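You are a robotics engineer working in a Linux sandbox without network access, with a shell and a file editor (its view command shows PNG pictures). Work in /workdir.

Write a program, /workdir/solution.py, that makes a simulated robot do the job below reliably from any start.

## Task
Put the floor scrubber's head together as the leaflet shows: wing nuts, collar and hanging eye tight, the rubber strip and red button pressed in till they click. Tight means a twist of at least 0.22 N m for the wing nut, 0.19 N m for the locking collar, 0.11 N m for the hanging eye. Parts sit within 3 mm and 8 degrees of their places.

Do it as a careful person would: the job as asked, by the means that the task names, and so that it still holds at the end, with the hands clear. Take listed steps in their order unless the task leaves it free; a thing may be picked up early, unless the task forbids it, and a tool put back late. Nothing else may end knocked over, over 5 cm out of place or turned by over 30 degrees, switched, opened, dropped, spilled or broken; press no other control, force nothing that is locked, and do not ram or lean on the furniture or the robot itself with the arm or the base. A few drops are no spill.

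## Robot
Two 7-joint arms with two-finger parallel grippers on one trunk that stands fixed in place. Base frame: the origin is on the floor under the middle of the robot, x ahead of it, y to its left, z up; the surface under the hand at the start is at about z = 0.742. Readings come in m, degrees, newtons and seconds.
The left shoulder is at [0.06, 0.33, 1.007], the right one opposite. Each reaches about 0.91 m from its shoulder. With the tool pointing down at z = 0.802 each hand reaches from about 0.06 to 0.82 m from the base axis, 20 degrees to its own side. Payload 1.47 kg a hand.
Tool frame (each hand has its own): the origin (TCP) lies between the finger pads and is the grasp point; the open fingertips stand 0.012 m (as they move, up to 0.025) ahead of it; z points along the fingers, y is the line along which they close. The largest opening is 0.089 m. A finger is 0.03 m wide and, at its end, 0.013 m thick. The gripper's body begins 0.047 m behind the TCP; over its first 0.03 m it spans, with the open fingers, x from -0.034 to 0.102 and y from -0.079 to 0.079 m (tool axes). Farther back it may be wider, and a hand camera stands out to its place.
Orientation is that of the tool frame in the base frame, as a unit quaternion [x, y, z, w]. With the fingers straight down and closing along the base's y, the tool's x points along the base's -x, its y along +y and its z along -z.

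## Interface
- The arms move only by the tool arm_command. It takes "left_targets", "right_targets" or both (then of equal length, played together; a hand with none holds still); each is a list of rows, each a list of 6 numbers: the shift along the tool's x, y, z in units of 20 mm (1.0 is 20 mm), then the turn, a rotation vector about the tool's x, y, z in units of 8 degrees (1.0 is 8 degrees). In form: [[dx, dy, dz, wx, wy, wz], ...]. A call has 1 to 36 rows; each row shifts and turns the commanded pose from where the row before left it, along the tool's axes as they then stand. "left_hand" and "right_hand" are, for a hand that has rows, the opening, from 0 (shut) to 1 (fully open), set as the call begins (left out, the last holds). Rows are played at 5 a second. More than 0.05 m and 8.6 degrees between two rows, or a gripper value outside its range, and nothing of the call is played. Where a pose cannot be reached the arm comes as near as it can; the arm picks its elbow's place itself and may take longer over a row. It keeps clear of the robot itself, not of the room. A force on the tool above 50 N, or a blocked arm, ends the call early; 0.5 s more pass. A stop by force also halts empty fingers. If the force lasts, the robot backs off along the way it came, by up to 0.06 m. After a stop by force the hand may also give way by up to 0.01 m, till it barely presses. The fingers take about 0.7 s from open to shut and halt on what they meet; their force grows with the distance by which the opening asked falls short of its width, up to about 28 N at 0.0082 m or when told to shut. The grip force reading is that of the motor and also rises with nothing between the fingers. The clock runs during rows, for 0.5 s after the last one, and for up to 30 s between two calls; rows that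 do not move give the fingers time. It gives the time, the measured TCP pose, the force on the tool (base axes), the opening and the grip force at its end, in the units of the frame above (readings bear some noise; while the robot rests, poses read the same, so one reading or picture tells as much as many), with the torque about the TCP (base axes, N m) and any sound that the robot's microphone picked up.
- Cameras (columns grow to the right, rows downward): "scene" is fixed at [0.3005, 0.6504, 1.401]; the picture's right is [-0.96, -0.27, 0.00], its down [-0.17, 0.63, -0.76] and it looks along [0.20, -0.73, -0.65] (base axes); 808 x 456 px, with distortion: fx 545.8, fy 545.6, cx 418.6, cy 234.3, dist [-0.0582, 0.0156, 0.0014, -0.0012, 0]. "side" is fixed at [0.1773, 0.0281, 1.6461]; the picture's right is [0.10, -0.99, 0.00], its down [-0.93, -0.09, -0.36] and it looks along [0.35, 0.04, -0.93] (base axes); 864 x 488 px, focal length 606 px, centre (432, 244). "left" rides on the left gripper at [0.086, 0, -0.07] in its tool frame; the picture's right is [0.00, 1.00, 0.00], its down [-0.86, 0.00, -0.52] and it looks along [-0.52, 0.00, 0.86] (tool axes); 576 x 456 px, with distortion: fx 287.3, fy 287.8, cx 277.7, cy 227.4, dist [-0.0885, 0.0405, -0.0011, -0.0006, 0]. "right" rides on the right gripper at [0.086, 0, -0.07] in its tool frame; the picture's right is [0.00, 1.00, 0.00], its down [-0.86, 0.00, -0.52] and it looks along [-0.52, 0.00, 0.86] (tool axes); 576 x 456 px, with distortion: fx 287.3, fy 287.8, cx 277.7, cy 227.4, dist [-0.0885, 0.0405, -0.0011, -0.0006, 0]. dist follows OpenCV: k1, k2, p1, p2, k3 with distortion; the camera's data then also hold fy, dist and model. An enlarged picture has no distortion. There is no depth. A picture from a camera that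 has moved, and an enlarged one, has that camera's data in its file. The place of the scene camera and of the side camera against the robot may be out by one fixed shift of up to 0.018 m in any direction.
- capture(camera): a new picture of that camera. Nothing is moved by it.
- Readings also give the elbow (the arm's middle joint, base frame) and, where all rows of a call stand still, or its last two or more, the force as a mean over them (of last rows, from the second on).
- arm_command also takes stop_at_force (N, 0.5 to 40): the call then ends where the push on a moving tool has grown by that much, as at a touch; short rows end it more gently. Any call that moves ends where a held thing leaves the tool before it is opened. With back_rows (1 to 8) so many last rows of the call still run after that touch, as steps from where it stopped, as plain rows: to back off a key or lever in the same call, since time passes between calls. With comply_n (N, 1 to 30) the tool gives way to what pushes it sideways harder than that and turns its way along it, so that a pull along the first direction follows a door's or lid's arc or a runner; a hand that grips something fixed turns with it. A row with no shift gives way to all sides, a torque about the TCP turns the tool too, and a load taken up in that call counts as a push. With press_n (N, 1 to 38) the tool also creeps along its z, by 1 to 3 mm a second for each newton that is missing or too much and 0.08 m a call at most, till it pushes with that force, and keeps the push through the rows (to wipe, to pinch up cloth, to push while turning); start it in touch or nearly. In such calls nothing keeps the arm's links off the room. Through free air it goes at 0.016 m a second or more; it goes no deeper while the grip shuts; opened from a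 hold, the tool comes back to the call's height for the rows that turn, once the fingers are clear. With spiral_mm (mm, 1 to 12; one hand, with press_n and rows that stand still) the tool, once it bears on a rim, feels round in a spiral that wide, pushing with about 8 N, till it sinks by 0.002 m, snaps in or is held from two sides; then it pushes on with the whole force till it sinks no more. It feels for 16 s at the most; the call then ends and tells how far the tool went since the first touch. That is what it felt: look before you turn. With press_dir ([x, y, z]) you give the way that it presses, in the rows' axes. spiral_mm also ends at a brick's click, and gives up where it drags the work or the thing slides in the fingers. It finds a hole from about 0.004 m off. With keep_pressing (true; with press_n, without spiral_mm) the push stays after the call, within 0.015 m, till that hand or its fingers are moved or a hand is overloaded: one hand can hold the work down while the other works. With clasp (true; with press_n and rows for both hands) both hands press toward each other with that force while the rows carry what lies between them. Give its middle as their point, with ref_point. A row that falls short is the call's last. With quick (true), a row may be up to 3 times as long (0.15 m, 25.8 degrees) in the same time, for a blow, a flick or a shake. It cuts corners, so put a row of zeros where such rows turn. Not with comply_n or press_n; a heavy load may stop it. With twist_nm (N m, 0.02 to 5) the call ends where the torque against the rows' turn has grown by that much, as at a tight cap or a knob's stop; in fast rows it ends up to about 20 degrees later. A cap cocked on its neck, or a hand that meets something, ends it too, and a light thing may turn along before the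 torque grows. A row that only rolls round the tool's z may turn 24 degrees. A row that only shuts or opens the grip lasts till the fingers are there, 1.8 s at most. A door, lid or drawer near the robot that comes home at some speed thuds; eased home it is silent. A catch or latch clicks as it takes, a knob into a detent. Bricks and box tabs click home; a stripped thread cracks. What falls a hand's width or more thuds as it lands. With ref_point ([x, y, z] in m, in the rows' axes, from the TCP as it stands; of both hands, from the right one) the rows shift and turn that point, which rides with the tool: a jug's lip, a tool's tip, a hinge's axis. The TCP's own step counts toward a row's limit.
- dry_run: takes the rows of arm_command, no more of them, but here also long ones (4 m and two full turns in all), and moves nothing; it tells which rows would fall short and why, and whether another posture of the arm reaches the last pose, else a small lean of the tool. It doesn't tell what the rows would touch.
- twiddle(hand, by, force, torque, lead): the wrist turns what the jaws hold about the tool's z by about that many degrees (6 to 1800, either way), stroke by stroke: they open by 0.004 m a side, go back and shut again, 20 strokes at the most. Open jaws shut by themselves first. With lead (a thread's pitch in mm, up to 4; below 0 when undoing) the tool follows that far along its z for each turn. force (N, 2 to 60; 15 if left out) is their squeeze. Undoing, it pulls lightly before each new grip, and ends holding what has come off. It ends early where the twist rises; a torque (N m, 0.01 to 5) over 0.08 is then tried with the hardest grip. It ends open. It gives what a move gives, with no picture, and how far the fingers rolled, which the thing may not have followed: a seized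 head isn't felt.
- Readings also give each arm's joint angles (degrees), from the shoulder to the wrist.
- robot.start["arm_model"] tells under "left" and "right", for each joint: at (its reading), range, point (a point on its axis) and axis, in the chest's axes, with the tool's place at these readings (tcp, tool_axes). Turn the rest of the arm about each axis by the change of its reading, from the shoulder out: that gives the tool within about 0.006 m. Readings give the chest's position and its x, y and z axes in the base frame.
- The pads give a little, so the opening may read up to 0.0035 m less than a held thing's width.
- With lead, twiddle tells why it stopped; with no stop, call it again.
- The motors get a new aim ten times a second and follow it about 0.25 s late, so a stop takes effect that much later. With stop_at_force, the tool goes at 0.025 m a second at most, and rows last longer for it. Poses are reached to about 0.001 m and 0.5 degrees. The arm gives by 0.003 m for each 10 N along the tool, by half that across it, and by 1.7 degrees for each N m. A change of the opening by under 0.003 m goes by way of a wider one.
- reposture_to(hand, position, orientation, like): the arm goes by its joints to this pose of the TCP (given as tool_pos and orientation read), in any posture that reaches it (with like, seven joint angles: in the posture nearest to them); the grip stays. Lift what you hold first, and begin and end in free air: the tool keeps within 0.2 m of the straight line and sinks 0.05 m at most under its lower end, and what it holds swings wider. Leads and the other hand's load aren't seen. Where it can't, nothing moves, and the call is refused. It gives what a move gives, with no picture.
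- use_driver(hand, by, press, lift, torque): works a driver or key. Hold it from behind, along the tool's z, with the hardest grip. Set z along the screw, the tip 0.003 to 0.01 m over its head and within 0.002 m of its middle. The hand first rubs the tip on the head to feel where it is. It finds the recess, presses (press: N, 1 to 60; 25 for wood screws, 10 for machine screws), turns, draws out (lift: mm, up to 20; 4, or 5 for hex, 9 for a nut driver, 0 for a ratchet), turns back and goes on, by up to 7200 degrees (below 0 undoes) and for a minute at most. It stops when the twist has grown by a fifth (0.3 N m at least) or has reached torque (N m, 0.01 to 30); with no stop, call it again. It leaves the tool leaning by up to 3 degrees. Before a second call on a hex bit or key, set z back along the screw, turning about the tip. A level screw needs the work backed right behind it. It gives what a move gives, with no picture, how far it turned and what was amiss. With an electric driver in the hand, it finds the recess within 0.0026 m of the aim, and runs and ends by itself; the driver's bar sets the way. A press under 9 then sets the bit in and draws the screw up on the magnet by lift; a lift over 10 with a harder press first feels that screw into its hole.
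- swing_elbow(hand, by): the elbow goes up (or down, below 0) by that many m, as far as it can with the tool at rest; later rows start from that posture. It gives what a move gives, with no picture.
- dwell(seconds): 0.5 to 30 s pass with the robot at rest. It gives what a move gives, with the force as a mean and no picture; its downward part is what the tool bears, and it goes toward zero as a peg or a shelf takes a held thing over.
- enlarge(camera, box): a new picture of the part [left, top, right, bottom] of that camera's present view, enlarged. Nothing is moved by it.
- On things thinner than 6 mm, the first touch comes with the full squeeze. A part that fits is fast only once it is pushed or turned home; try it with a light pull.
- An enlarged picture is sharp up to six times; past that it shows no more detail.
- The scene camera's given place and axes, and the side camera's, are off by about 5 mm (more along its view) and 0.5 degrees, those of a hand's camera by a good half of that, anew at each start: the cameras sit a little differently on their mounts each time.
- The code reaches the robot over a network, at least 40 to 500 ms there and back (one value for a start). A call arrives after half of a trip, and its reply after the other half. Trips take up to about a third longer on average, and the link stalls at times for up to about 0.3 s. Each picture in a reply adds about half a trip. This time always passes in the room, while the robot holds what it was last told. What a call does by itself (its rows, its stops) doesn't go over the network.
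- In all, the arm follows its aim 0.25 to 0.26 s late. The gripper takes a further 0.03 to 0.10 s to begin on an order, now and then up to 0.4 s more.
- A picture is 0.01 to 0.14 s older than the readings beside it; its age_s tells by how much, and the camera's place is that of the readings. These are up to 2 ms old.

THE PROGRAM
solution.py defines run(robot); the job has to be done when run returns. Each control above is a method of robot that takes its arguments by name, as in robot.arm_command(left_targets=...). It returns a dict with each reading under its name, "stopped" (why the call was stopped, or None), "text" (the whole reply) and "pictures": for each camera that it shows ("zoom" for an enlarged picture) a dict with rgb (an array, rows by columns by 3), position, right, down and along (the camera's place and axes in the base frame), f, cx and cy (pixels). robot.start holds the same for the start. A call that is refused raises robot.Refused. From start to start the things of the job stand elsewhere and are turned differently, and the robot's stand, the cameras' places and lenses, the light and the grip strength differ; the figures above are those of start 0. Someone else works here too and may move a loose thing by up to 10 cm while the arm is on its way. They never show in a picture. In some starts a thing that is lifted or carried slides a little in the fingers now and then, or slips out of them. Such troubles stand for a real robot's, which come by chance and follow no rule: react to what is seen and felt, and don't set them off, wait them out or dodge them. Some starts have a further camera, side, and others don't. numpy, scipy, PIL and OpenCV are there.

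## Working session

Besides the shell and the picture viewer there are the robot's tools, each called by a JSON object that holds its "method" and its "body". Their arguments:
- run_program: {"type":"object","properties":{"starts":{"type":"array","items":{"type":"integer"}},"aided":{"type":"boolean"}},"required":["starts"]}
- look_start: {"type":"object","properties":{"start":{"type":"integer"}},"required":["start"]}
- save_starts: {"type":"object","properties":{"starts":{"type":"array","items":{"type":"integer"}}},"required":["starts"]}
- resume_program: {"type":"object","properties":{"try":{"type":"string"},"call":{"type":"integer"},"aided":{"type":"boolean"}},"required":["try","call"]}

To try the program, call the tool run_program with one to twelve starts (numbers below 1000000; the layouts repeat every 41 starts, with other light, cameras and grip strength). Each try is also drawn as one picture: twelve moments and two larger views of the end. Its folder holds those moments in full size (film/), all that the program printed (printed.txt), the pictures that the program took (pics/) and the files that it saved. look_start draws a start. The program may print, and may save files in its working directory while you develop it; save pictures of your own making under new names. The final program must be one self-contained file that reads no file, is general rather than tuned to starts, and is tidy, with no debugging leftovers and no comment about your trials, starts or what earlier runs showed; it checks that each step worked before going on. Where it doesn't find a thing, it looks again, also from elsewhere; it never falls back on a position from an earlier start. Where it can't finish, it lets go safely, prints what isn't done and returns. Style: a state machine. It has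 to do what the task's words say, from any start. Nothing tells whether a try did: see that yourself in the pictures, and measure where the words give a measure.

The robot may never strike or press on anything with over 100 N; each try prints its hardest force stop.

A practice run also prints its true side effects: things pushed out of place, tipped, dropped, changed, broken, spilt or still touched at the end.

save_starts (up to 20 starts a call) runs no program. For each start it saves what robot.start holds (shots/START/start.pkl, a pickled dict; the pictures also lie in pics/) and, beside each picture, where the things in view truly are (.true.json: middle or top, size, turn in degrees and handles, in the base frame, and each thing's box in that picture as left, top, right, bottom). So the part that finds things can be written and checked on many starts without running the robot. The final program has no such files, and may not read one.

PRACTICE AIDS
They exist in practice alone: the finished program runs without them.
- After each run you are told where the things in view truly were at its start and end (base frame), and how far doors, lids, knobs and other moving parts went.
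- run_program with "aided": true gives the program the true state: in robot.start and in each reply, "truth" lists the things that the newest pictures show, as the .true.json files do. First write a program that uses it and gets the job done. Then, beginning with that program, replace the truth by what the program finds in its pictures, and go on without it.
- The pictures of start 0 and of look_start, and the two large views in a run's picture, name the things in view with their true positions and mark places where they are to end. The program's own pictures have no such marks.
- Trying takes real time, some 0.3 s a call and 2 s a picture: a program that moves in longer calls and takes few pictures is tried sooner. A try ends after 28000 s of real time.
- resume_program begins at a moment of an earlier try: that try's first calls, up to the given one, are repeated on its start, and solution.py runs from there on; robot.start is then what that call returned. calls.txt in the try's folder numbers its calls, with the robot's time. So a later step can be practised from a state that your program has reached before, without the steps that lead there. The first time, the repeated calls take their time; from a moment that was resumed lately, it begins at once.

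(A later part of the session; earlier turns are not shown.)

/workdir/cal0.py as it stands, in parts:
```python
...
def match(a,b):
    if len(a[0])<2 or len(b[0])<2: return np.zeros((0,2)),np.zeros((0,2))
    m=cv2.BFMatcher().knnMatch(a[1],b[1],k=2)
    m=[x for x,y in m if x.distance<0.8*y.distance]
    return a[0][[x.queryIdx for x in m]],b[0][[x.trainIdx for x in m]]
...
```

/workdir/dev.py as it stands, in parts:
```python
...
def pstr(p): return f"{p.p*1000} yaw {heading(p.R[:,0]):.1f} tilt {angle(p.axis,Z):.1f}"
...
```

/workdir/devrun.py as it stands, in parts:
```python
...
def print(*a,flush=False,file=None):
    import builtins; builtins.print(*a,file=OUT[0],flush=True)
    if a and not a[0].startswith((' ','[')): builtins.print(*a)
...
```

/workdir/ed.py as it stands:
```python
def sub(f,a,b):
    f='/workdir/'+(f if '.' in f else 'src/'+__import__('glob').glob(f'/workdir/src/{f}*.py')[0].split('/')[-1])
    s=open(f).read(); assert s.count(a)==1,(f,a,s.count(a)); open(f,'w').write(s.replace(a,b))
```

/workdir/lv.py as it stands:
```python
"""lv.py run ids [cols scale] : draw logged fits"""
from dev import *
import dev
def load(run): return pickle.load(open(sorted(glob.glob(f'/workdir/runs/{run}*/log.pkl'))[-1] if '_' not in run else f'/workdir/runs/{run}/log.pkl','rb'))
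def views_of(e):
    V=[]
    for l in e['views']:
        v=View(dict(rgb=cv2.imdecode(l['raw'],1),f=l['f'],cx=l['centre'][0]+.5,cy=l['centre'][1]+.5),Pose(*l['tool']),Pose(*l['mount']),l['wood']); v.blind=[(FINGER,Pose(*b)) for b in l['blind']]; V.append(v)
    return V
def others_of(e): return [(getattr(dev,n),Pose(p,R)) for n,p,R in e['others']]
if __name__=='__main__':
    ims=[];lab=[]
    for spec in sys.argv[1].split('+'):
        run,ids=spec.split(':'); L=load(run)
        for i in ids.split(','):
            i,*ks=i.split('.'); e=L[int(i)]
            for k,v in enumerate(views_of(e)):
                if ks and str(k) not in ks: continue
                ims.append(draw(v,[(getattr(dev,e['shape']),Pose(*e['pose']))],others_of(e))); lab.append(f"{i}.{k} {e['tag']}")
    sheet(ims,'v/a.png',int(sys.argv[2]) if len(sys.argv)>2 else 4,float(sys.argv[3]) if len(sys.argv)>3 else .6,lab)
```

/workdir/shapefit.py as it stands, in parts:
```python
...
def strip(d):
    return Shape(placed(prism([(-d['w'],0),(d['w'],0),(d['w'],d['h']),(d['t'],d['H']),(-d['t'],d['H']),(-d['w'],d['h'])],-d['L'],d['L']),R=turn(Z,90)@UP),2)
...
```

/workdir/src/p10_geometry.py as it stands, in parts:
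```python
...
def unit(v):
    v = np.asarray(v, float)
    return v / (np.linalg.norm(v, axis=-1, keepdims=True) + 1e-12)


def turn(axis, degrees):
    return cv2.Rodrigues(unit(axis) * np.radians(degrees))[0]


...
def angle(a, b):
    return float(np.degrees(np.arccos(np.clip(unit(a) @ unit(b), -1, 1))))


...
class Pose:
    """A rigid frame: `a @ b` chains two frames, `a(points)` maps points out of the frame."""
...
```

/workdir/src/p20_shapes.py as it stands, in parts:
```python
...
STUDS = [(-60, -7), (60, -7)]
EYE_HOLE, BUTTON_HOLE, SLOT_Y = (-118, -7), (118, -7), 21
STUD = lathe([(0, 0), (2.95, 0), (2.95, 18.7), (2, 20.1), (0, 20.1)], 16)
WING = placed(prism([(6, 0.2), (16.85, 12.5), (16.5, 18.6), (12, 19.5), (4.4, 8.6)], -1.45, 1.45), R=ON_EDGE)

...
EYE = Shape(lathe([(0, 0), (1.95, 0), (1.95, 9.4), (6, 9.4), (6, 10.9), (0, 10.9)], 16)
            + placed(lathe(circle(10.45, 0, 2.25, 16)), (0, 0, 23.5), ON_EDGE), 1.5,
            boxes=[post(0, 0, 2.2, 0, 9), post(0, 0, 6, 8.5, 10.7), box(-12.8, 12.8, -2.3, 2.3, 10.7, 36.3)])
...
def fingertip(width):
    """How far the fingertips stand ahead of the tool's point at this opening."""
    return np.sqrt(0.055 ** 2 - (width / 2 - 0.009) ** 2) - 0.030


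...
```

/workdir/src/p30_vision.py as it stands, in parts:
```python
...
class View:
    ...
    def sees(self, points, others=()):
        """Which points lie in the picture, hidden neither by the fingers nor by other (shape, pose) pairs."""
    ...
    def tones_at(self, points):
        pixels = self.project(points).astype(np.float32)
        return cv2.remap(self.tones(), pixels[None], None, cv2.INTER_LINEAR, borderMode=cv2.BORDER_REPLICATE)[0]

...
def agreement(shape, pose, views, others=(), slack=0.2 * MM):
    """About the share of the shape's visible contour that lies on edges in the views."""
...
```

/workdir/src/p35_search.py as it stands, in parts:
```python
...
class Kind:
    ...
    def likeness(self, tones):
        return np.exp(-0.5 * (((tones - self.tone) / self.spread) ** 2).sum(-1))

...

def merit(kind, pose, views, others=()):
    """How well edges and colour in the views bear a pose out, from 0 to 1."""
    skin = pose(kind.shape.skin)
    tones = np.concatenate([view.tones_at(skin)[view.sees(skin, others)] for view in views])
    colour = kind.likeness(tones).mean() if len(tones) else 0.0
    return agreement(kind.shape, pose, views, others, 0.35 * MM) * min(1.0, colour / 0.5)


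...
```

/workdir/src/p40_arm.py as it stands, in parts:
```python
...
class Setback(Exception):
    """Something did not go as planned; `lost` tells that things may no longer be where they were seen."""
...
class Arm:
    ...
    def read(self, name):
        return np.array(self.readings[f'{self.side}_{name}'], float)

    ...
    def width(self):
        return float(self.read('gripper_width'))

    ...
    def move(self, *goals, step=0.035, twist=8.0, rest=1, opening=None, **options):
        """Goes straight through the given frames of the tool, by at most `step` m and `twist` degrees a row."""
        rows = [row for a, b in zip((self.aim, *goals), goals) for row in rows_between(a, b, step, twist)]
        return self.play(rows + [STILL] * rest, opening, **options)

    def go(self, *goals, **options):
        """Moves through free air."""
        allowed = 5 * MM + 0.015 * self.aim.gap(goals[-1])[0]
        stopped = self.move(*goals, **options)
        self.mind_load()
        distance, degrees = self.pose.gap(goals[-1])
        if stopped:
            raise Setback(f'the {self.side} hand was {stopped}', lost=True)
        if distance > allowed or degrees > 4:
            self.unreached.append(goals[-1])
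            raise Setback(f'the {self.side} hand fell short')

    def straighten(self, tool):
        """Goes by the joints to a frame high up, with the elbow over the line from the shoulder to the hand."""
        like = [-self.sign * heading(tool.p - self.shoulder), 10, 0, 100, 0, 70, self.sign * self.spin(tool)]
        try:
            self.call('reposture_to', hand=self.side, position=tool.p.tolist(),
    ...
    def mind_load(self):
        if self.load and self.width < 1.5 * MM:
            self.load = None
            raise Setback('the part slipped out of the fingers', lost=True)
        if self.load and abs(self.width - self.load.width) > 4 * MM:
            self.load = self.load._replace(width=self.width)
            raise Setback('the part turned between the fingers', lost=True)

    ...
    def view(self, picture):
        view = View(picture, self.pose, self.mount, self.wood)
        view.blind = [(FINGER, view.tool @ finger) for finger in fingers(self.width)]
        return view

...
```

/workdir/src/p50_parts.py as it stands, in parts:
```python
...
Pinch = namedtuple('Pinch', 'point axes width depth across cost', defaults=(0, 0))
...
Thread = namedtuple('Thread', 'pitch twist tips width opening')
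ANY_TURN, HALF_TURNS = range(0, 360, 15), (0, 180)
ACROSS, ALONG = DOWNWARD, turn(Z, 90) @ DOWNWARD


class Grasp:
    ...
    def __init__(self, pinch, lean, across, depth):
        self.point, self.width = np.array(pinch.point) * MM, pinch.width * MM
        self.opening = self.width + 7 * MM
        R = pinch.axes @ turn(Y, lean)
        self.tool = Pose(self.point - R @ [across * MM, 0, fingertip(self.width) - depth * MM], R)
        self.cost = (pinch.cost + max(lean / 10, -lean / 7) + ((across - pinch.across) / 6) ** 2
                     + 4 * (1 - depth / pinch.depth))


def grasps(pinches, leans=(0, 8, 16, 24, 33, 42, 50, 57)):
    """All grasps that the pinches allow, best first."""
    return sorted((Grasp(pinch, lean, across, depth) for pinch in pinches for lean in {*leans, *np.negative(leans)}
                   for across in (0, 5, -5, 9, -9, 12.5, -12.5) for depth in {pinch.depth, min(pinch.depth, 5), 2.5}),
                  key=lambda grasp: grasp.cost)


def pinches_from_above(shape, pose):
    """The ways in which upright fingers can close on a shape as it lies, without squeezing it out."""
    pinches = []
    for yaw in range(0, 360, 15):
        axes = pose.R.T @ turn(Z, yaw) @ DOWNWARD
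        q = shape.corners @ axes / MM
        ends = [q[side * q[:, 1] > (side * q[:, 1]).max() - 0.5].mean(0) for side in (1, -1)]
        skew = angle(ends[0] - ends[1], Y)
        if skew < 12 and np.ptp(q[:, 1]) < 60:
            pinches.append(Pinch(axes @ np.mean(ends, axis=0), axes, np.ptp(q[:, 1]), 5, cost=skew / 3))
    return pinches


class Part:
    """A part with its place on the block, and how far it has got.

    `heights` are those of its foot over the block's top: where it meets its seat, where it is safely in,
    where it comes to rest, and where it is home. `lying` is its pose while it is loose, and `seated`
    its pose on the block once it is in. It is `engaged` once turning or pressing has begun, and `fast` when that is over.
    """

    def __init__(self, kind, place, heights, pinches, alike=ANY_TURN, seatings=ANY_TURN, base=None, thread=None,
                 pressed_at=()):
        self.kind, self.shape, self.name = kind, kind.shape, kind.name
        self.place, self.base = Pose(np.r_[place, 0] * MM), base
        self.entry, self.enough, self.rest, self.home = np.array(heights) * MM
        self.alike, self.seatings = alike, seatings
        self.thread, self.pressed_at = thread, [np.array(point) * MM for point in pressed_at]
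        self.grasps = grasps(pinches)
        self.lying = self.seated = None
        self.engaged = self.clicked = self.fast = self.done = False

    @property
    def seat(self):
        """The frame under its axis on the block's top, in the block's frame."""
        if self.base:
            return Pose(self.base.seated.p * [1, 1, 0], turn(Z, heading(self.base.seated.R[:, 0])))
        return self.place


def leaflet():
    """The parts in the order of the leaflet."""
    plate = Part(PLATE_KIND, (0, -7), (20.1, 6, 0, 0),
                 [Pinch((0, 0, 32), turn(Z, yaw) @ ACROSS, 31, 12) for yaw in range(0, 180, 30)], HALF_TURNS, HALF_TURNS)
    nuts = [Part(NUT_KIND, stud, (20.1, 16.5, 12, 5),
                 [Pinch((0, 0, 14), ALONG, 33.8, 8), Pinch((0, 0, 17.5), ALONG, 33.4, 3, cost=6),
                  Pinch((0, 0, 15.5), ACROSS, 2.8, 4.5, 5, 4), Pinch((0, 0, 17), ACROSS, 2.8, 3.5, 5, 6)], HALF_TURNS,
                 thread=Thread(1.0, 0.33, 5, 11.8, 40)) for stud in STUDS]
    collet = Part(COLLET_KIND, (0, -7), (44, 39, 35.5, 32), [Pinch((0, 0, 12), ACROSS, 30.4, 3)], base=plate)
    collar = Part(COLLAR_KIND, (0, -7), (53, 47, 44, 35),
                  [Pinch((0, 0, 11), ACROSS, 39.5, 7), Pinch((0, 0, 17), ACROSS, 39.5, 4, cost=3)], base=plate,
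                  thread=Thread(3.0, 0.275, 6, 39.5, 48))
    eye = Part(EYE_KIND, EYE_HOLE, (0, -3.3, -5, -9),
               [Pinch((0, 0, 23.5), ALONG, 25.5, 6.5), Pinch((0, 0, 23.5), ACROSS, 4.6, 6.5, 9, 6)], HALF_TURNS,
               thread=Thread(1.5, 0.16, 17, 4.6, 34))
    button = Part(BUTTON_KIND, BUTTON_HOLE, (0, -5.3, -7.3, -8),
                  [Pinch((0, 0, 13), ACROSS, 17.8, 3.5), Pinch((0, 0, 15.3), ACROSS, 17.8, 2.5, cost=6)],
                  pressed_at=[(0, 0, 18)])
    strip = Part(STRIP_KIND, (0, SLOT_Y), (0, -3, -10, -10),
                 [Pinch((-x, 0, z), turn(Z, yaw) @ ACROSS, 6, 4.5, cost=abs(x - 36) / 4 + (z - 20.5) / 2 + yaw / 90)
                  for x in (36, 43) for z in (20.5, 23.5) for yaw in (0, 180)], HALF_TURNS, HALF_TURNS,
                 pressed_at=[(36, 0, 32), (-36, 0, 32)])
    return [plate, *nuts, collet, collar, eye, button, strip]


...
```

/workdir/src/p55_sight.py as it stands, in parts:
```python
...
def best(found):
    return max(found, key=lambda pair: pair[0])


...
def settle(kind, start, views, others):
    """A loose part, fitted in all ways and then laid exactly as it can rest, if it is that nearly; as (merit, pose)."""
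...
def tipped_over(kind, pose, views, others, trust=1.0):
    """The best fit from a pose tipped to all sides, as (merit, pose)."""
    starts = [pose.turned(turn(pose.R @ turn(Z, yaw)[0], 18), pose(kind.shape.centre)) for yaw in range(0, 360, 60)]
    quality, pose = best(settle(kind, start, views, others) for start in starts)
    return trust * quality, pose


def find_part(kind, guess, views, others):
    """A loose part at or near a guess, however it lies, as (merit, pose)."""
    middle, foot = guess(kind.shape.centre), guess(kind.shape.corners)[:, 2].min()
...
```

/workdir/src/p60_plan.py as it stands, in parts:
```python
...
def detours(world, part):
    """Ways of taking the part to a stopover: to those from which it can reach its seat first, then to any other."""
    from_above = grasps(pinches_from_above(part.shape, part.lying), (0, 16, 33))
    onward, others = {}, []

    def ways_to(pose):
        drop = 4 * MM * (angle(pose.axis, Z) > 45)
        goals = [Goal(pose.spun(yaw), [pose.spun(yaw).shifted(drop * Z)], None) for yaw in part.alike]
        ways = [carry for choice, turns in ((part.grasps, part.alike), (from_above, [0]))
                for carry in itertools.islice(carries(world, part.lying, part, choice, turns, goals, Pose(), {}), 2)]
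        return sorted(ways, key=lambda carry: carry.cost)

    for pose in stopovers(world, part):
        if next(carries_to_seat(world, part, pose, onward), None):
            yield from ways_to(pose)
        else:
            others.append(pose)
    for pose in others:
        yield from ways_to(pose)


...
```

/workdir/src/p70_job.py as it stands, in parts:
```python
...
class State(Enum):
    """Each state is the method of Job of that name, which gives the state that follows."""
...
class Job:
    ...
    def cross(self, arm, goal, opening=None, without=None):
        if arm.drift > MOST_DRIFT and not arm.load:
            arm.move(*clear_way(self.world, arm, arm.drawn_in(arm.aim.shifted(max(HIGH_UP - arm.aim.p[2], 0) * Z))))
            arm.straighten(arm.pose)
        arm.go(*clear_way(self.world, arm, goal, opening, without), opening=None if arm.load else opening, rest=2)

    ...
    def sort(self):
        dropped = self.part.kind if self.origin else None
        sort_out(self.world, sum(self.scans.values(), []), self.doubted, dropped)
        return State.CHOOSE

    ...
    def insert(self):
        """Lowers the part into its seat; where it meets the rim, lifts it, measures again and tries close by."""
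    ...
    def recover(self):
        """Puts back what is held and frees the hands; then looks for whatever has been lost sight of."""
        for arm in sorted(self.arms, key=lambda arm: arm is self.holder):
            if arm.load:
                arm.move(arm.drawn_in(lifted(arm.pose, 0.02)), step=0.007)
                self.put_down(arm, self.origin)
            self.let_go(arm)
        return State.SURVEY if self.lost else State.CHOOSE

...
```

```bash
cd /workdir && grep -B14 "c252\] SCREW" runs/031_start17/dev.txt | cut -c1-200; grep -h -B1 "SCREW wing" runs/03[01]_start*/dev.txt | grep seated | cut -c1-100;  grep -h -B1 "SCREW lock" runs/03[01]_start*/dev.txt | grep seated | cut -c1-100;  grep -h -B1 "SCREW hang" runs/03[01]_start*/dev.txt | grep seated | cut -c1-100; sed -n '40,50p' runs/031_start9/calls.txt
```

```text
      feel 3 free off [-0.6  0.3 -0.6] F [0.1 0.5 0.2] 
      feel 2.5 free off [ 0.8 -0.5 -0.2] F [-0.1 -0.3 -0.6] 
      grip w 33.7 ff 27.8
      hand #32 q0.59 d[-0.25 -0.14 -0.2 ] r[ 0.97  0.02 -1.  ] err[-0.06  0.28  0.13] tt2
[570s real 1349 sim 504 c233] CARRY wing nut
      BLOCK #33 q0.67 moved [0.06 0.61] -0.02
      hand #34 q0.60 d[-0.04  0.07  0.02] r[0.69 0.12 0.48] err[-0.28  0.02 -0.5 ] tt1
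[576s real 1361 sim 513 c238] INSERT wing nut
      feel 2 TOUCH off [ 0.36 -0.71  7.26] F [ 0.1 -0.2 -1. ] held [-0.72  0.3  18.56] yaw 0.3 tilt 0.2
      feel 5 TOUCH off [-1.54 -0.61 -0.14] F [-0.6 -0.1 -0.3] held [ 0.58  1.38 11.16] yaw -0.3 tilt 0.3
[592s real 1368 sim 520 c244] CHECK wing nut
      BLOCK #35 q0.69 moved [ 0.52 -1.21] -0.40
      BLOCK #36 q0.73 moved [-0.08 -0.1 ] -0.01
      seated #37 q0.65 [ 0.12  0.12 11.19] yaw -135.2 tilt 0.3 err[ 0.14  0.12 -0.06] tt0
[602s real 1384 sim 528 c252] SCREW wing nut
      seated #23 q0.64 [-0.08  0.43 11.94] yaw 88.5 tilt 0.3 err[-0.05 -0.44  0.69] tt0
      seated #37 q0.59 [-0.02 -0.04 11.68] yaw -179.5 tilt 0.1 err[-0.19 -0.24  0.43] tt0
      seated #33 q0.49 [ 0.14  0.07 11.74] yaw -133.9 tilt 0.2 err[-0.36 -0.06  0.49] tt0
      seated #38 q0.62 [-0.03 -0.03 11.18] yaw -134.3 tilt 0.3 err[ 0.3   0.38 -0.07] tt0
      seated #50 q0.56 [ 0.13  0.17 11.65] yaw -133.5 tilt 0.4 err[0.37 0.2  0.4 ] tt0
      seated #23 q0.65 [ 0.07 -0.09 10.72] yaw 90.1 tilt 0.2 err[ 0.32 -0.19 -0.53] tt0
      seated #23 q0.56 [ 0.11  0.   10.71] yaw 88.9 tilt 0.1 err[ 0.28 -0.38 -0.54] tt0
      seated #35 q0.54 [ 0.13 -0.08 11.55] yaw -134.7 tilt 0.2 err[ 0.73 -0.    0.3 ] tt0
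      seated #26 q0.64 [ 0.01 -0.32 10.36] yaw 73.0 tilt 0.2 err[-0.07 -0.15 -0.89] tt0
      seated #38 q0.57 [-0.09 -0.03 10.97] yaw 45.0 tilt 0.2 err[-0.18 -0.3  -0.28] tt0
      seated #25 q0.66 [-0.12  0.12 11.06] yaw 149.3 tilt 0.2 err[ 0.32  0.14 -0.19] tt0
      seated #37 q0.49 [ 0.58  0.37 12.29] yaw -134.6 tilt 0.5 err[-0.37  0.31  1.04] tt0
      seated #23 q0.62 [ 0.17 -0.12 10.47] yaw -179.5 tilt 0.3 err[-0.24  0.34 -0.78] tt0
      seated #35 q0.65 [-0.1   0.12 10.69] yaw -149.6 tilt 0.2 err[ 0.45 -0.11 -0.56] tt0
      seated #25 q0.64 [-0.1   0.46 11.65] yaw 90.3 tilt 0.3 err[-0.17  0.27  0.4 ] tt0
      seated #37 q0.65 [ 0.12  0.12 11.19] yaw -135.2 tilt 0.3 err[ 0.14  0.12 -0.06] tt0
      seated #42 q0.58 [-0.03  0.38  9.37] yaw -1.4 tilt 0.6 err[0.55 0.03 1.12] tt0
      seated #23 q0.65 [-0.07  0.24 11.48] yaw 74.4 tilt 0.1 err[-0.25  0.01  0.23] tt0
      seated #35 q0.57 [ 0.01  0.04 11.31] yaw -135.2 tilt 0.3 err[-0.42 -0.    0.06] tt0
      seated #23 q0.56 [ 0.07  0.38 11.58] yaw 75.1 tilt 0.3 err[-0.38 -0.34  0.33] tt0
      seated #35 q0.51 [-0.04  0.01 11.21] yaw -135.3 tilt 0.2 err[-0.25 -0.42 -0.04] tt0
      seated #23 q0.65 [ 0.02 -0.06 10.75] yaw 90.2 tilt 0.2 err[-0.5  -0.47 -0.5 ] tt0
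      seated #43 q0.61 [-0.13 -0.09 10.87] yaw 0.5 tilt 0.4 err[ 0.13 -0.44 -0.38] tt0
      seated #28 q0.67 [ 0.13 -0.23 10.51] yaw -177.2 tilt 0.1 err[-0.26  0.58 -0.74] tt0
      seated #42 q0.58 [-0.21 -0.22 10.46] yaw 43.3 tilt 0.0 err[-0.05  0.42 -0.79] tt0
      seated #56 q0.64 [-0.6  -0.04 45.11] yaw 120.0 tilt 0.5 err[-0.35 -0.15  1.11] tt0
      seated #69 q0.68 [-0.06 -0.02 44.15] yaw 105.1 tilt 0.1 err[0.03 0.08 0.15] tt0
      seated #54 q0.60 [-0.06  0.64 43.66] yaw 135.2 tilt 0.4 err[ 0.27  0.11 -0.34] tt0
      seated #57 q0.68 [ 0.24  0.43 43.69] yaw 0.0 tilt 0.8 err[-0.24  0.03 -0.31] tt0
      seated #56 q0.70 [ 0.8   0.02 44.93] yaw 75.0 tilt 0.9 err[-0.08 -0.4   0.93] tt0
      seated #54 q0.62 [-0.14  0.36 43.63] yaw 150.1 tilt 0.1 err[-0.35 -0.23 -0.37] tt0
      seated #61 q0.67 [-0.47 -0.22 44.39] yaw 120.2 tilt 0.4 err[-0.44 -0.23  0.39] tt0
      seated #56 q0.74 [-0.21  0.09 43.92] yaw 150.2 tilt 0.3 err[-0.34 -0.47 -0.08] tt0
      seated #56 q0.68 [ 0.15 -0.15 44.48] yaw 30.0 tilt 0.5 err[0.09 0.47 0.48] tt0
      seated #62 q0.64 [ 0.07  0.28 44.1 ] yaw 135.0 tilt 0.4 err[0.24 0.36 0.1 ] tt0
      seated #63 q0.62 [-0.41 -0.35 43.63] yaw 149.9 tilt 0.3 err[ 0.39 -0.05 -0.37] tt0
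      seated #68 q0.63 [-0.85 -0.06 -4.17] yaw -134.6 tilt 0.1 err[-0.02 -0.31 -0.1 ] tt0
      seated #113 q0.75 [-0.26 -0.07 -5.09] yaw -92.6 tilt 0.2 err[-0.54  0.22 -1.02] tt0
      seated #99 q0.66 [-0.22 -0.63 -5.18] yaw -82.8 tilt 0.5 err[-0.44  0.25 -1.11] tt0
      seated #69 q0.71 [-0.29  0.12 -5.45] yaw -135.2 tilt 0.2 err[-0.03  0.08 -1.38] tt0
      seated #68 q0.72 [-0.07 -0.01 -4.42] yaw -149.9 tilt 0.2 err[-0.01 -0.21 -0.35] tt0
      seated #66 q0.66 [ 0.19 -0.28 -5.94] yaw 90.1 tilt 0.4 err[-0.24 -0.1  -1.87] tt0
      seated #91 q0.70 [ 0.02  0.45 -4.97] yaw -92.9 tilt 0.5 err[-0.25 -0.52 -0.9 ] tt0
      seated #68 q0.72 [-0.37  0.07 -5.2 ] yaw -149.8 tilt 0.2 err[-0.11  0.44 -1.13] tt0
      seated #74 q0.67 [ 0.03  0.1  -4.84] yaw 90.3 tilt 0.3 err[-0.01  0.07 -0.77] tt0
      seated #78 q0.71 [-0.15 -0.09 -5.34] yaw -87.7 tilt 0.2 err[-0.14  0.37 -1.27] tt0
40 96.7 s reposture_to
41 102.6 s arm_command
42 102.8 s enlarge
43 103.0 s enlarge
44 110.9 s arm_command
45 112.4 s arm_command
46 117.5 s arm_command
47 117.7 s enlarge
48 118.1 s enlarge
49 118.4 s enlarge
50 118.7 s enlarge
```

```bash
cd /workdir && awk '/^\[/{on=($0 ~ /(LOOK|PICK|CARRY|SET_DOWN) wing/); if(on) print} on && /grip w|hand #|cost|part #|^[a-z]|feel|!!/' runs/031_start29/dev.txt | cut -c1-150 | sed 's/  */ /g' | tail -n +14 | head -70; python lv.py 031_start29:29,31,33,35 4 .6
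```

```text
 right cost 13.6 w29.4 point in tool [-9. 0. 22.21] lean -87 picklean 16 spin 64 (0, 0) side None
 feel 3 free off [-0.82 0.4 0.25] F [ 0.2 0.1 -0.1] 
 feel 2.5 free off [0.48 0.4 0.85] F [-0.4 0.5 -0.4] 
 grip w 28.9 ff 20.9
 hand #30 q0.60 d[-0.33 0.06 -0.33] r[-3.38 0.65 -1.85] err[-0.34 -0.15 -0.97] tt94
[520s real 1347 sim 444 c224] SET_DOWN wing nut
 !! right arm_command stopped in row 7 (right hand): the held thing left the tool; the commanded pose is now the measured one []
wing nut, set_down: the part slipped out of the fingers
[560s real 1467 sim 473 c253] LOOK wing nut
 part #32 q0.66 [ 569.43 -209.01 751.17] yaw -72.6 tilt 96.5 err[0.06 0.55 0.06] tt97
[599s real 1528 sim 488 c258] PICK wing nut
 right cost 18.5 w29.6 point in tool [12.5 0. 22.19] lean -97 picklean 0 spin 47 (0, 0) side None
 feel 3 free off [ 0.17 0.49 -0.7 ] F [0.5 0.2 0.4] 
 feel 2.5 free off [-0.73 -0.11 -0.3 ] F [0.7 0.2 0. ] 
 grip w 29.3 ff 21.1
 hand #33 q0.53 d[-0.21 0.1 -0.16] r[ 0.41 0.81 -0.06] err[ 0.74 0.5 -0.28] tt97
[638s real 1537 sim 496 c265] SET_DOWN wing nut
 !! right arm_command stopped in row 6 (right hand): the held thing left the tool; the commanded pose is now the measured one []
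wing nut, set_down: the part slipped out of the fingers
[681s real 1849 sim 529 c295] LOOK wing nut
 part #35 q0.66 [597.13 -95.82 750.5 ] yaw 135.0 tilt 96.0 err[ 0.1 -0.08 -0.52] tt97
[764s real 1928 sim 551 c305] PICK wing nut
 left cost 13.7 w33.8 point in tool [-9. -0. 21.93] lean -96 picklean 0 spin -82 (0, 0) side None
 feel 3 free off [-0.14 0.22 -0.15] F [-0.4 0.3 0. ] 
 feel 2.5 free off [ 0.06 -0.38 0.65] F [-0.3 -0.1 -0.1] 
 grip w 14.0 ff 20.6
wing nut, pick: the fingers did not close on it as expected
[810s real 2158 sim 592 c341] LOOK wing nut
 part #37 q0.56 [ 599.89 -107.26 743.8 ] yaw 93.8 tilt 0.0 err[-0.11 -0.26 -0.45] tt0
[858s real 2185 sim 610 c349] PICK wing nut
 right cost 4.5 w2.8 point in tool [ 9. 0. 19.97] lean 0 picklean 0 spin 72 (180, 0) side 0
 feel 3 free off [-0.95 -0.48 -0.49] F [0.3 0.3 0.5] 
 feel 2.5 free off [-0.05 -0.08 -0.09] F [-0.8 -0.8 0.5] 
 grip w 3.2 ff 18.0
 hand #38 q0.54 d[ 0.02 0.14 -0.02] r[-0.19 -0.17 0.74] err[-0.19 0.17 -0.42] tt0
[871s real 2196 sim 620 c356] CARRY wing nut
 hand #40 q0.58 d[0.05 0.03 0.01] r[ 0.02 -0.25 -0.55] err[-0.05 -0.08 -0.12] tt0
```

```bash
cd /workdir && python lv.py 031_start29:29,30,32,33,35,37 4 .6; grep -n "LOOK wing" -A14 runs/030_start29/dev.txt | grep -E "cost|grip w|part #|hand #|^[0-9]+-[a-z]" | cut -c1-150 | sed 's/  */ /g' | tail -n +4 | head -40
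```

```text
53- hand #18 q0.51 d[ 0.1 -0.09 0.14] r[-0.33 -0.98 -0.03] err[-0.15 0.48 0.46] tt17
56- hand #20 q0.61 d[-0.02 0.09 -0.01] r[-0.27 0.19 0.26] err[-0.24 0.04 0.36] tt1
87- part #29 q0.65 [ 543.39 -229.61 747.46] yaw 34.3 tilt 97.7 err[0.04 0.55 0.16] tt97
90- right cost 15.1 w29.4 point in tool [-5. -0. 22.21] lean -98 picklean 0 spin 63 (0, 0) side None
93- grip w 29.3 ff 20.7
94- hand #30 q0.58 d[-0.51 -0.15 -0.33] r[-4.52 -0.42 -0.45] err[-0.18 -0.13 -0.14] tt93
98- part #31 q0.66 [556.02 63.46 750.83] yaw -90.2 tilt 97.4 err[ 0.35 -0.28 -0.42] tt97
101- left cost 7.2 w29.6 point in tool [-0. -0. 22.19] lean -97 picklean 0 spin -16 (0, 0) side None
104- grip w 29.7 ff 21.0
105- hand #32 q0.54 d[-0.6 -0.14 0.09] r[-3.16 1.32 -0.93] err[ 0.04 0.49 -0.29] tt96
110- part #33 q0.68 [557.85 64.95 750.36] yaw -88.9 tilt 97.4 err[ 0.19 0.54 -0.88] tt97
113- left cost 7.4 w29.7 point in tool [-0. 0. 22.19] lean -97 picklean 0 spin 73 (0, 0) side None
116- grip w 15.1 ff 21.0
119-wing nut, pick: the fingers did not close on it as expected
132- part #35 q0.66 [553.43 67.11 751.2 ] yaw -93.9 tilt 96.9 err[-0.24 0.55 0.03] tt97
137- left cost 7.5 w29.9 point in tool [-0. 0. 22.17] lean -97 picklean 0 spin -16 (0, 0) side None
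140- grip w 29.6 ff 21.3
141- hand #36 q0.58 d[-0.28 -0.06 -0.93] r[-5.87 0.1 0.6 ] err[-0.08 0.23 -0.69] tt92
145- part #37 q0.67 [555.78 64.55 750.77] yaw -88.1 tilt 96.9 err[ 0.12 0.02 -0.41] tt97
149-wing nut, plan: no hand can take it as it lies
163- part #39 q0.66 [555.54 64.54 750.56] yaw -87.7 tilt 96.1 err[-0.14 -0.04 -0.48] tt97
167-wing nut, plan: no hand can take it as it lies
180- part #41 q0.66 [555.66 64.4 750.59] yaw -87.8 tilt 96.0 err[-0.02 -0.15 -0.44] tt97
184-wing nut, plan: no hand can take it as it lies
199- part #43 q0.66 [555.64 64.5 750.71] yaw -87.9 tilt 96.1 err[-0.04 -0.04 -0.33] tt97
203-wing nut, plan: no hand can take it as it lies
217- part #45 q0.66 [555.57 64.46 750.71] yaw -87.6 tilt 95.8 err[-0.11 -0.14 -0.28] tt97
221-wing nut, plan: no hand can take it as it lies
236- part #47 q0.65 [555.71 64.47 750.61] yaw -87.7 tilt 96.2 err[ 0.03 -0.11 -0.44] tt97
240-wing nut, plan: no hand can take it as it lies
253- part #49 q0.65 [555.62 64.74 750.99] yaw -87.7 tilt 96.2 err[-0.05 0.15 -0.07] tt97
257-wing nut, plan: no hand can take it as it lies
273- part #51 q0.66 [555.79 64.74 750.48] yaw -87.5 tilt 96.1 err[ 0.12 0.12 -0.56] tt97
277-wing nut, plan: no hand can take it as it lies
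291- part #53 q0.65 [555.76 64.68 750.77] yaw -87.6 tilt 95.9 err[ 0.08 0.08 -0.23] tt97
295-wing nut, plan: no hand can take it as it lies
```

View /workdir/v/a.png

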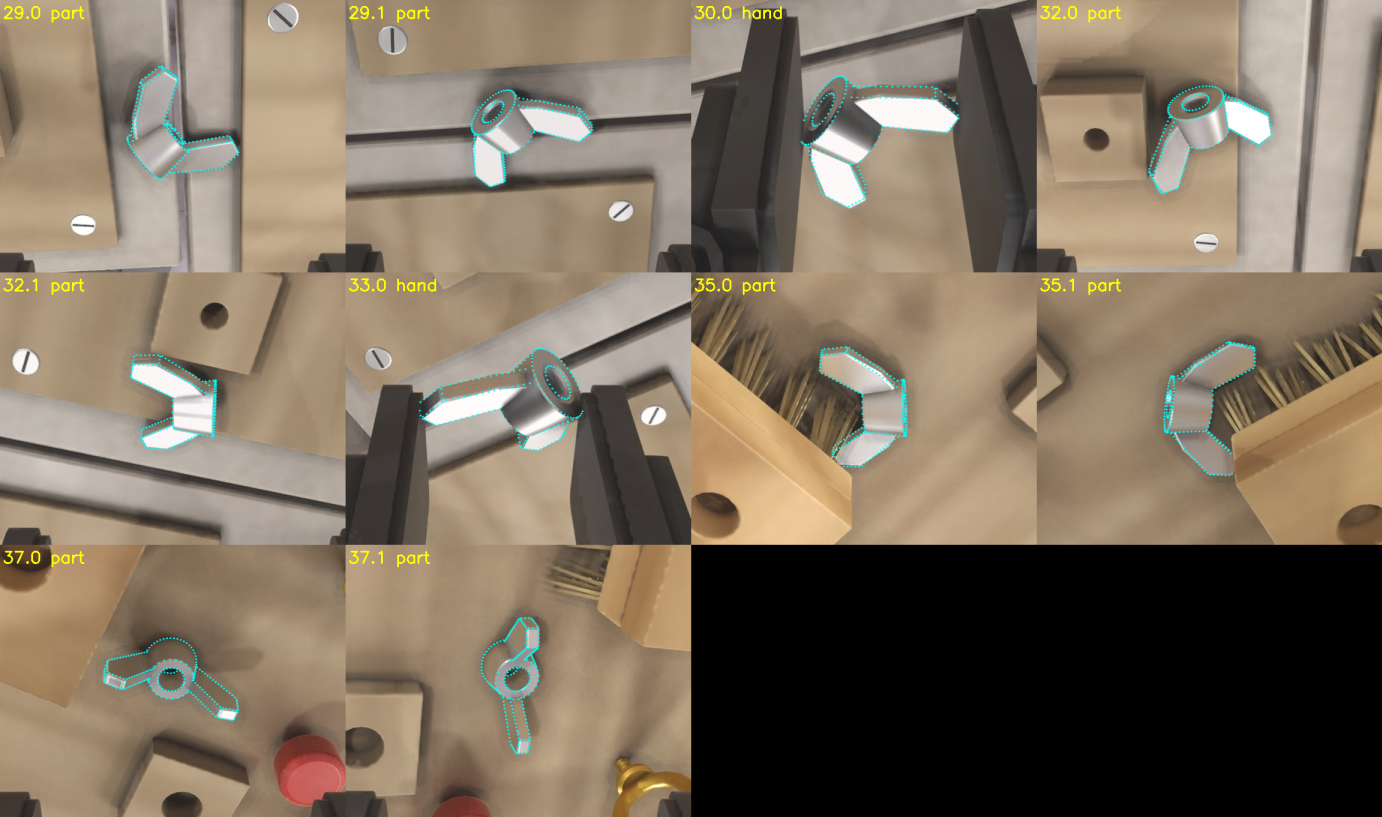

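```bash
cd /workdir && cat ed.py; cp -r src src_v031; cat > /tmp/e1.py <<'E'
import sys; sys.path.insert(0,'/workdir')
from ed import sub
# explicit pinches from above
sub('p50','''def pinches_from_above(shape, pose):
    """The ways in which upright fingers can close on a shape as it lies, without squeezing it out."""
    pinches = []
    for yaw in range(0, 360, 15):
        axes = pose.R.T @ turn(Z, yaw) @ DOWNWARD
        q = shape.corners @ axes / MM
        ends = [q[side * q[:, 1] > (side * q[:, 1]).max() - 0.5].mean(0) for side in (1, -1)]
        skew = angle(ends[0] - ends[1], Y)
        if skew < 12 and np.ptp(q[:, 1]) < 60:
            pinches.append(Pinch(axes @ np.mean(ends, axis=0), axes, np.ptp(q[:, 1]), 5, cost=skew / 3))
    return pinches
''','''def grasps_from_above(part):
    """Grasps with the fingers pointing about straight down, by those pinches that close level as the part lies."""
    down, pinches = -part.lying.R[2], {}
    for pinch, yaw, side in itertools.product(part.pinches, part.alike, (1, -1)):
        point, closing = turn(Z, yaw) @ pinch.point, side * turn(Z, yaw) @ pinch.axes[:, 1]
        if abs(closing @ down) < 0.25:
            along = unit(down - (down @ closing) * closing)
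            axes = np.transpose([np.cross(closing, along), closing, along])
            pinches[tuple(np.r_[point, closing].round(2))] = pinch._replace(point=point, axes=axes, depth=5, across=0)
    return [grasp for grasp in grasps(pinches.values(), (0, 16, 33)) if grasp.closes_freely(part.shape)]
''')
sub('p50','''                     + 4 * (1 - depth / pinch.depth))
''','''                     + 4 * (1 - depth / pinch.depth))

    def closes_freely(self, shape):
        """Whether the pads meet nothing of the shape before they are shut to this width."""
        q = self.tool.inv(shape.points)
        between = q[(np.abs(q[:, 0]) < 16.5 * MM) & (q[:, 2] < fingertip(self.width) + 1 * MM)]
        return np.abs(between[:, 1]).max(initial=0) < self.width / 2 + 0.7 * MM
''')
sub('p50','''    def __init__(self, kind, place, heights, pinches, alike=ANY_TURN, seatings=ANY_TURN, base=None, thread=None,
                 pressed_at=()):''','''    def __init__(self, kind, place, heights, pinches, alike=ANY_TURN, seatings=ANY_TURN, spares=(), base=None,
                 thread=None, pressed_at=()):''')
sub('p50','''        self.grasps = grasps(pinches)
''','''        self.grasps, self.pinches = grasps(pinches), [*pinches, *spares]
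''')
sub('p50','''    its pose on the block once it is in. It is `engaged` once turning or pressing has begun, and `fast` when that is over.
''','''    its pose on the block once it is in. It is `engaged` once turning or pressing has begun, and `fast` when that is over.
    `spares` are pinches that only serve to move it to a better place.
''')
sub('p50','''ACROSS, ALONG = DOWNWARD, turn(Z, 90) @ DOWNWARD
''','''ACROSS, ALONG, END_TO_END = DOWNWARD, turn(Z, 90) @ DOWNWARD, turn(X, 90)
''')
sub('p50','''                 thread=Thread(1.0, 0.33, 5, 11.8, 40)) for stud in STUDS]
    collet = Part(COLLET_KIND, (0, -7), (44, 39, 35.5, 32), [Pinch((0, 0, 12), ACROSS, 30.4, 3)], base=plate)
''','''                 spares=[Pinch((0, 0, 9.75), END_TO_END, 19.5, 5)], thread=Thread(1.0, 0.33, 5, 11.8, 40))
            for stud in STUDS]
    collet = Part(COLLET_KIND, (0, -7), (44, 39, 35.5, 32), [Pinch((0, 0, 12), ACROSS, 30.4, 3)],
                  spares=[Pinch((0, 0, 10.35), END_TO_END, 20.7, 5, cost=3)], base=plate)
''')
sub('p50','''                  [Pinch((0, 0, 11), ACROSS, 39.5, 7), Pinch((0, 0, 17), ACROSS, 39.5, 4, cost=3)], base=plate,
                  thread=Thread(3.0, 0.275, 6, 39.5, 48))''','''                  [Pinch((0, 0, 11), ACROSS, 39.5, 7), Pinch((0, 0, 17), ACROSS, 39.5, 4, cost=3)],
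                  spares=[Pinch((0, 0, 11), END_TO_END, 22, 5)], base=plate, thread=Thread(3.0, 0.275, 6, 39.5, 48))''')
sub('p50','''               thread=Thread(1.5, 0.16, 17, 4.6, 34))''','''               spares=[Pinch((0, 0, 5), ALONG, 4.2, 5, cost=1)]
               + [Pinch((0, 0, 23.5), turn(Y, aside) @ ALONG, 25.5, 5, cost=abs(aside) / 20) for aside in (-45, -22, 22, 45)],
               thread=Thread(1.5, 0.16, 17, 4.6, 34))''')
sub('p50','''                  pressed_at=[(0, 0, 18)])''','''                  spares=[Pinch((0, 0, 9), END_TO_END, 18, 5, cost=3)], pressed_at=[(0, 0, 18)])''')
sub('p60','''    from_above = grasps(pinches_from_above(part.shape, part.lying), (0, 16, 33))
    onward, others = {}, []
''','''    from_above, onward, others = grasps_from_above(part), {}, []
''')
# eye's stem direction
sub('p55','''    quality, pose = best(settle(kind, start, views, others) for start in starts)
    if kind is STRIP_KIND and angle''','''    quality, pose = best(settle(kind, start, views, others) for start in starts)
    if kind is EYE_KIND and angle(pose.axis, Z) > 45:
        turned = [pose.turned(turn(Z, yaw), pose(EYE_RING * MM)) for yaw in range(10, 360, 10)]
        turned.sort(key=lambda start: -agreement(EYE, start, views, others, 1 * MM) * colouring(kind, start, views, others))
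        quality, pose = best([(quality, pose)] + [settle(kind, start, views, others) for start in turned[:3]])
    if kind is STRIP_KIND and angle''')
sub('p35','''def merit(kind, pose, views, others=()):
    """How well edges and colour in the views bear a pose out, from 0 to 1."""
    skin = pose(kind.shape.skin)
    tones = np.concatenate([view.tones_at(skin)[view.sees(skin, others)] for view in views])
    colour = kind.likeness(tones).mean() if len(tones) else 0.0
    return agreement(kind.shape, pose, views, others, 0.35 * MM) * min(1.0, colour / 0.5)
''','''def colouring(kind, pose, views, others=()):
    """How much of the shape has the kind's colour in the views, from 0 to 1."""
    skin = pose(kind.shape.skin)
    tones = np.concatenate([view.tones_at(skin)[view.sees(skin, others)] for view in views])
    return kind.likeness(tones).mean() if len(tones) else 0.0


def merit(kind, pose, views, others=()):
    """How well edges and colour in the views bear a pose out, from 0 to 1."""
    return agreement(kind.shape, pose, views, others, 0.35 * MM) * min(1.0, colouring(kind, pose, views, others) / 0.5)
''')
sub('p20','''EYE_HOLE, BUTTON_HOLE, SLOT_Y = (-118, -7), (118, -7), 21
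''','''EYE_HOLE, BUTTON_HOLE, SLOT_Y = (-118, -7), (118, -7), 21
EYE_RING = np.array([0, 0, 23.5])
''')
sub('p20','''(0, 0, 23.5), ON_EDGE)''','''EYE_RING, ON_EDGE)''')
s=open('/workdir/src/p50_parts.py').read().replace('Pinch((0, 0, 23.5),','Pinch(EYE_RING,'); open('/workdir/src/p50_parts.py','w').write(s)
# corrective second move
sub('p40','''        allowed = 5 * MM + 0.015 * self.aim.gap(goals[-1])[0]
        stopped = self.move(*goals, **options)
        self.mind_load()
        distance, degrees = self.pose.gap(goals[-1])
        if stopped:
            raise Setback(f'the {self.side} hand was {stopped}', lost=True)
        if distance > allowed or degrees > 4:
            self.unreached.append(goals[-1])
            raise Setback(f'the {self.side} hand fell short')
''','''        allowed = 5 * MM + 0.015 * self.aim.gap(goals[-1])[0]
        for way in (goals, goals[-1:]):
            stopped = self.move(*way, **options)
            self.mind_load()
            if stopped:
                raise Setback(f'the {self.side} hand was {stopped}', lost=True)
            distance, degrees = self.pose.gap(goals[-1])
            if distance < allowed and degrees < 4:
                return
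            if distance > 0.03:
                break
        self.unreached.append(goals[-1])
        raise Setback(f'the {self.side} hand fell short')
''')
sub('p70','''        return State.SURVEY if self.lost else State.CHOOSE''','''        return State.SURVEY if self.lost or not self.calibrated else State.CHOOSE''')
E
python /tmp/e1.py; cat > /tmp/t20.py <<'E'
import sys; sys.path.insert(0,'/workdir')
from lv import *
for run,ids in (('031_start17',(69,71,73,75,77,84)),('031_start27',(62,64)),('031_start9',(69,71))):
  L=load(run)
  for i in ids:
    e=L[i]; t0=time.time(); q,p=find_part(EYE_KIND,Pose(*e['guess']),views_of(e),others_of(e))
    print(run,i,'%.2f'%q,pstr(p),'was',pstr(Pose(*e['pose'])),'%.1fs'%(time.time()-t0))
E
python /tmp/t20.py
```

```text
def sub(f,a,b):
    f='/workdir/'+(f if '.' in f else 'src/'+__import__('glob').glob(f'/workdir/src/{f}*.py')[0].split('/')[-1])
    s=open(f).read(); assert s.count(a)==1,(f,a,s.count(a)); open(f,'w').write(s.replace(a,b))
031_start17 69 0.65 [ 519.44 -134.97  748.54] yaw 88.8 tilt 101.0 was [ 519.33 -135.26  748.11] yaw 89.4 tilt 100.1 9.0s
031_start17 71 0.66 [ 527.53 -133.31  747.91] yaw 88.2 tilt 98.9 was [ 527.45 -133.26  747.79] yaw 87.9 tilt 98.8 6.4s
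031_start17 73 0.68 [ 535.49 -138.6   747.16] yaw 99.9 tilt 97.9 was [ 535.5  -138.58  747.44] yaw 100.4 tilt 98.7 6.2s
031_start17 75 0.62 [ 529.97 -142.92  747.42] yaw 115.2 tilt 98.7 was [ 530.28 -143.4   747.66] yaw 116.4 tilt 98.7 7.7s
031_start17 77 0.61 [ 534.4  -146.62  747.91] yaw 126.3 tilt 98.7 was [ 552.89 -156.2   746.53] yaw 179.0 tilt 95.3 6.0s
031_start17 84 0.69 [ 550.59 -156.61  748.25] yaw 178.6 tilt 99.6 was [ 550.65 -156.63  748.23] yaw 178.7 tilt 99.5 5.8s
031_start27 62 0.67 [ 539.76 -272.33  751.4 ] yaw 176.8 tilt 98.7 was [ 539.74 -272.33  751.34] yaw 176.8 tilt 98.7 8.8s
031_start27 64 0.67 [ 546.14 -267.11  751.45] yaw -166.2 tilt 98.7 was [ 546.14 -267.12  751.44] yaw -166.1 tilt 98.7 8.3s
031_start9 69 0.64 [ 459.87 -114.8   750.85] yaw 96.3 tilt 98.7 was [ 459.9  -114.81  750.88] yaw 96.4 tilt 98.7 8.6s
031_start9 71 0.58 [514.21  -6.7  750.9 ] yaw -89.3 tilt 98.7 was [514.21  -6.67 751.26] yaw -89.8 tilt 99.7 8.4s
```

```bash
cd /workdir && python - <<'E'
import glob,re,collections
D=collections.defaultdict(list)
for f in glob.glob('runs/028_start*/printed.txt')+glob.glob('runs/03*_start*/dev.txt'):
    st=''
    for l in open(f):
        if l.startswith('['): st=l.split('] ')[1].strip()
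        m=re.match(r' +(part|hand|seated) #\d+ q(\S+)',l)
        if m: D[(m[1],st.split(' ',1)[1])].append(float(m[2]))
for k in sorted(D): v=sorted(D[k]); print(k,len(v),v[:12],'med',v[len(v)//2])
E
```

```text
('hand', 'collet') 33 [0.59, 0.6, 0.6, 0.63, 0.63, 0.63, 0.63, 0.63, 0.64, 0.64, 0.64, 0.64] med 0.65
('hand', 'hanging eye') 90 [0.42, 0.51, 0.51, 0.52, 0.52, 0.53, 0.54, 0.54, 0.54, 0.54, 0.55, 0.55] med 0.6
('hand', 'locking collar') 30 [0.34, 0.35, 0.53, 0.55, 0.56, 0.58, 0.58, 0.59, 0.59, 0.6, 0.6, 0.61] med 0.61
('hand', 'red button') 29 [0.49, 0.5, 0.5, 0.51, 0.51, 0.51, 0.51, 0.52, 0.52, 0.53, 0.53, 0.53] med 0.54
('hand', 'rubber strip') 33 [0.15, 0.16, 0.18, 0.2, 0.21, 0.26, 0.27, 0.27, 0.28, 0.29, 0.3, 0.3] med 0.33
('hand', 'socket plate') 37 [0.36, 0.37, 0.38, 0.39, 0.39, 0.39, 0.4, 0.4, 0.41, 0.42, 0.42, 0.42] med 0.45
('hand', 'wing nut') 85 [0.4, 0.41, 0.41, 0.41, 0.42, 0.42, 0.42, 0.45, 0.51, 0.51, 0.51, 0.52] med 0.59
('part', 'collet') 15 [0.73, 0.73, 0.74, 0.75, 0.79, 0.79, 0.8, 0.81, 0.82, 0.82, 0.83, 0.84] med 0.81
('part', 'hanging eye') 35 [0.16, 0.17, 0.2, 0.22, 0.26, 0.28, 0.29, 0.3, 0.53, 0.55, 0.6, 0.61] med 0.65
('part', 'locking collar') 15 [0.45, 0.59, 0.61, 0.62, 0.62, 0.64, 0.65, 0.65, 0.65, 0.66, 0.67, 0.69] med 0.65
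('part', 'red button') 15 [0.66, 0.67, 0.7, 0.74, 0.74, 0.76, 0.76, 0.77, 0.77, 0.78, 0.78, 0.79] med 0.77
('part', 'rubber strip') 29 [0.24, 0.24, 0.25, 0.26, 0.28, 0.32, 0.33, 0.33, 0.34, 0.34, 0.34, 0.34] med 0.36
('part', 'socket plate') 18 [0.46, 0.47, 0.47, 0.48, 0.48, 0.49, 0.49, 0.5, 0.51, 0.51, 0.51, 0.52] med 0.51
('part', 'wing nut') 53 [0.01, 0.09, 0.24, 0.4, 0.45, 0.48, 0.53, 0.54, 0.55, 0.56, 0.56, 0.6] med 0.66
('seated', 'collet') 15 [0.67, 0.69, 0.74, 0.75, 0.75, 0.76, 0.77, 0.77, 0.78, 0.79, 0.79, 0.81] med 0.77
('seated', 'hanging eye') 30 [0.55, 0.59, 0.63, 0.63, 0.64, 0.66, 0.66, 0.66, 0.66, 0.67, 0.67, 0.68] med 0.69
('seated', 'locking collar') 30 [0.49, 0.58, 0.59, 0.6, 0.6, 0.61, 0.62, 0.62, 0.62, 0.64, 0.64, 0.64] med 0.67
('seated', 'red button') 24 [0.66, 0.67, 0.71, 0.73, 0.73, 0.73, 0.73, 0.74, 0.76, 0.76, 0.78, 0.78] med 0.78
('seated', 'rubber strip') 14 [0.31, 0.31, 0.32, 0.32, 0.33, 0.34, 0.37, 0.39, 0.4, 0.4, 0.41, 0.48] med 0.39
('seated', 'socket plate') 16 [0.46, 0.48, 0.49, 0.52, 0.52, 0.53, 0.53, 0.53, 0.54, 0.54, 0.55, 0.55] med 0.54
('seated', 'wing nut') 71 [0.36, 0.37, 0.39, 0.4, 0.41, 0.41, 0.42, 0.42, 0.44, 0.44, 0.44, 0.45] med 0.54
```

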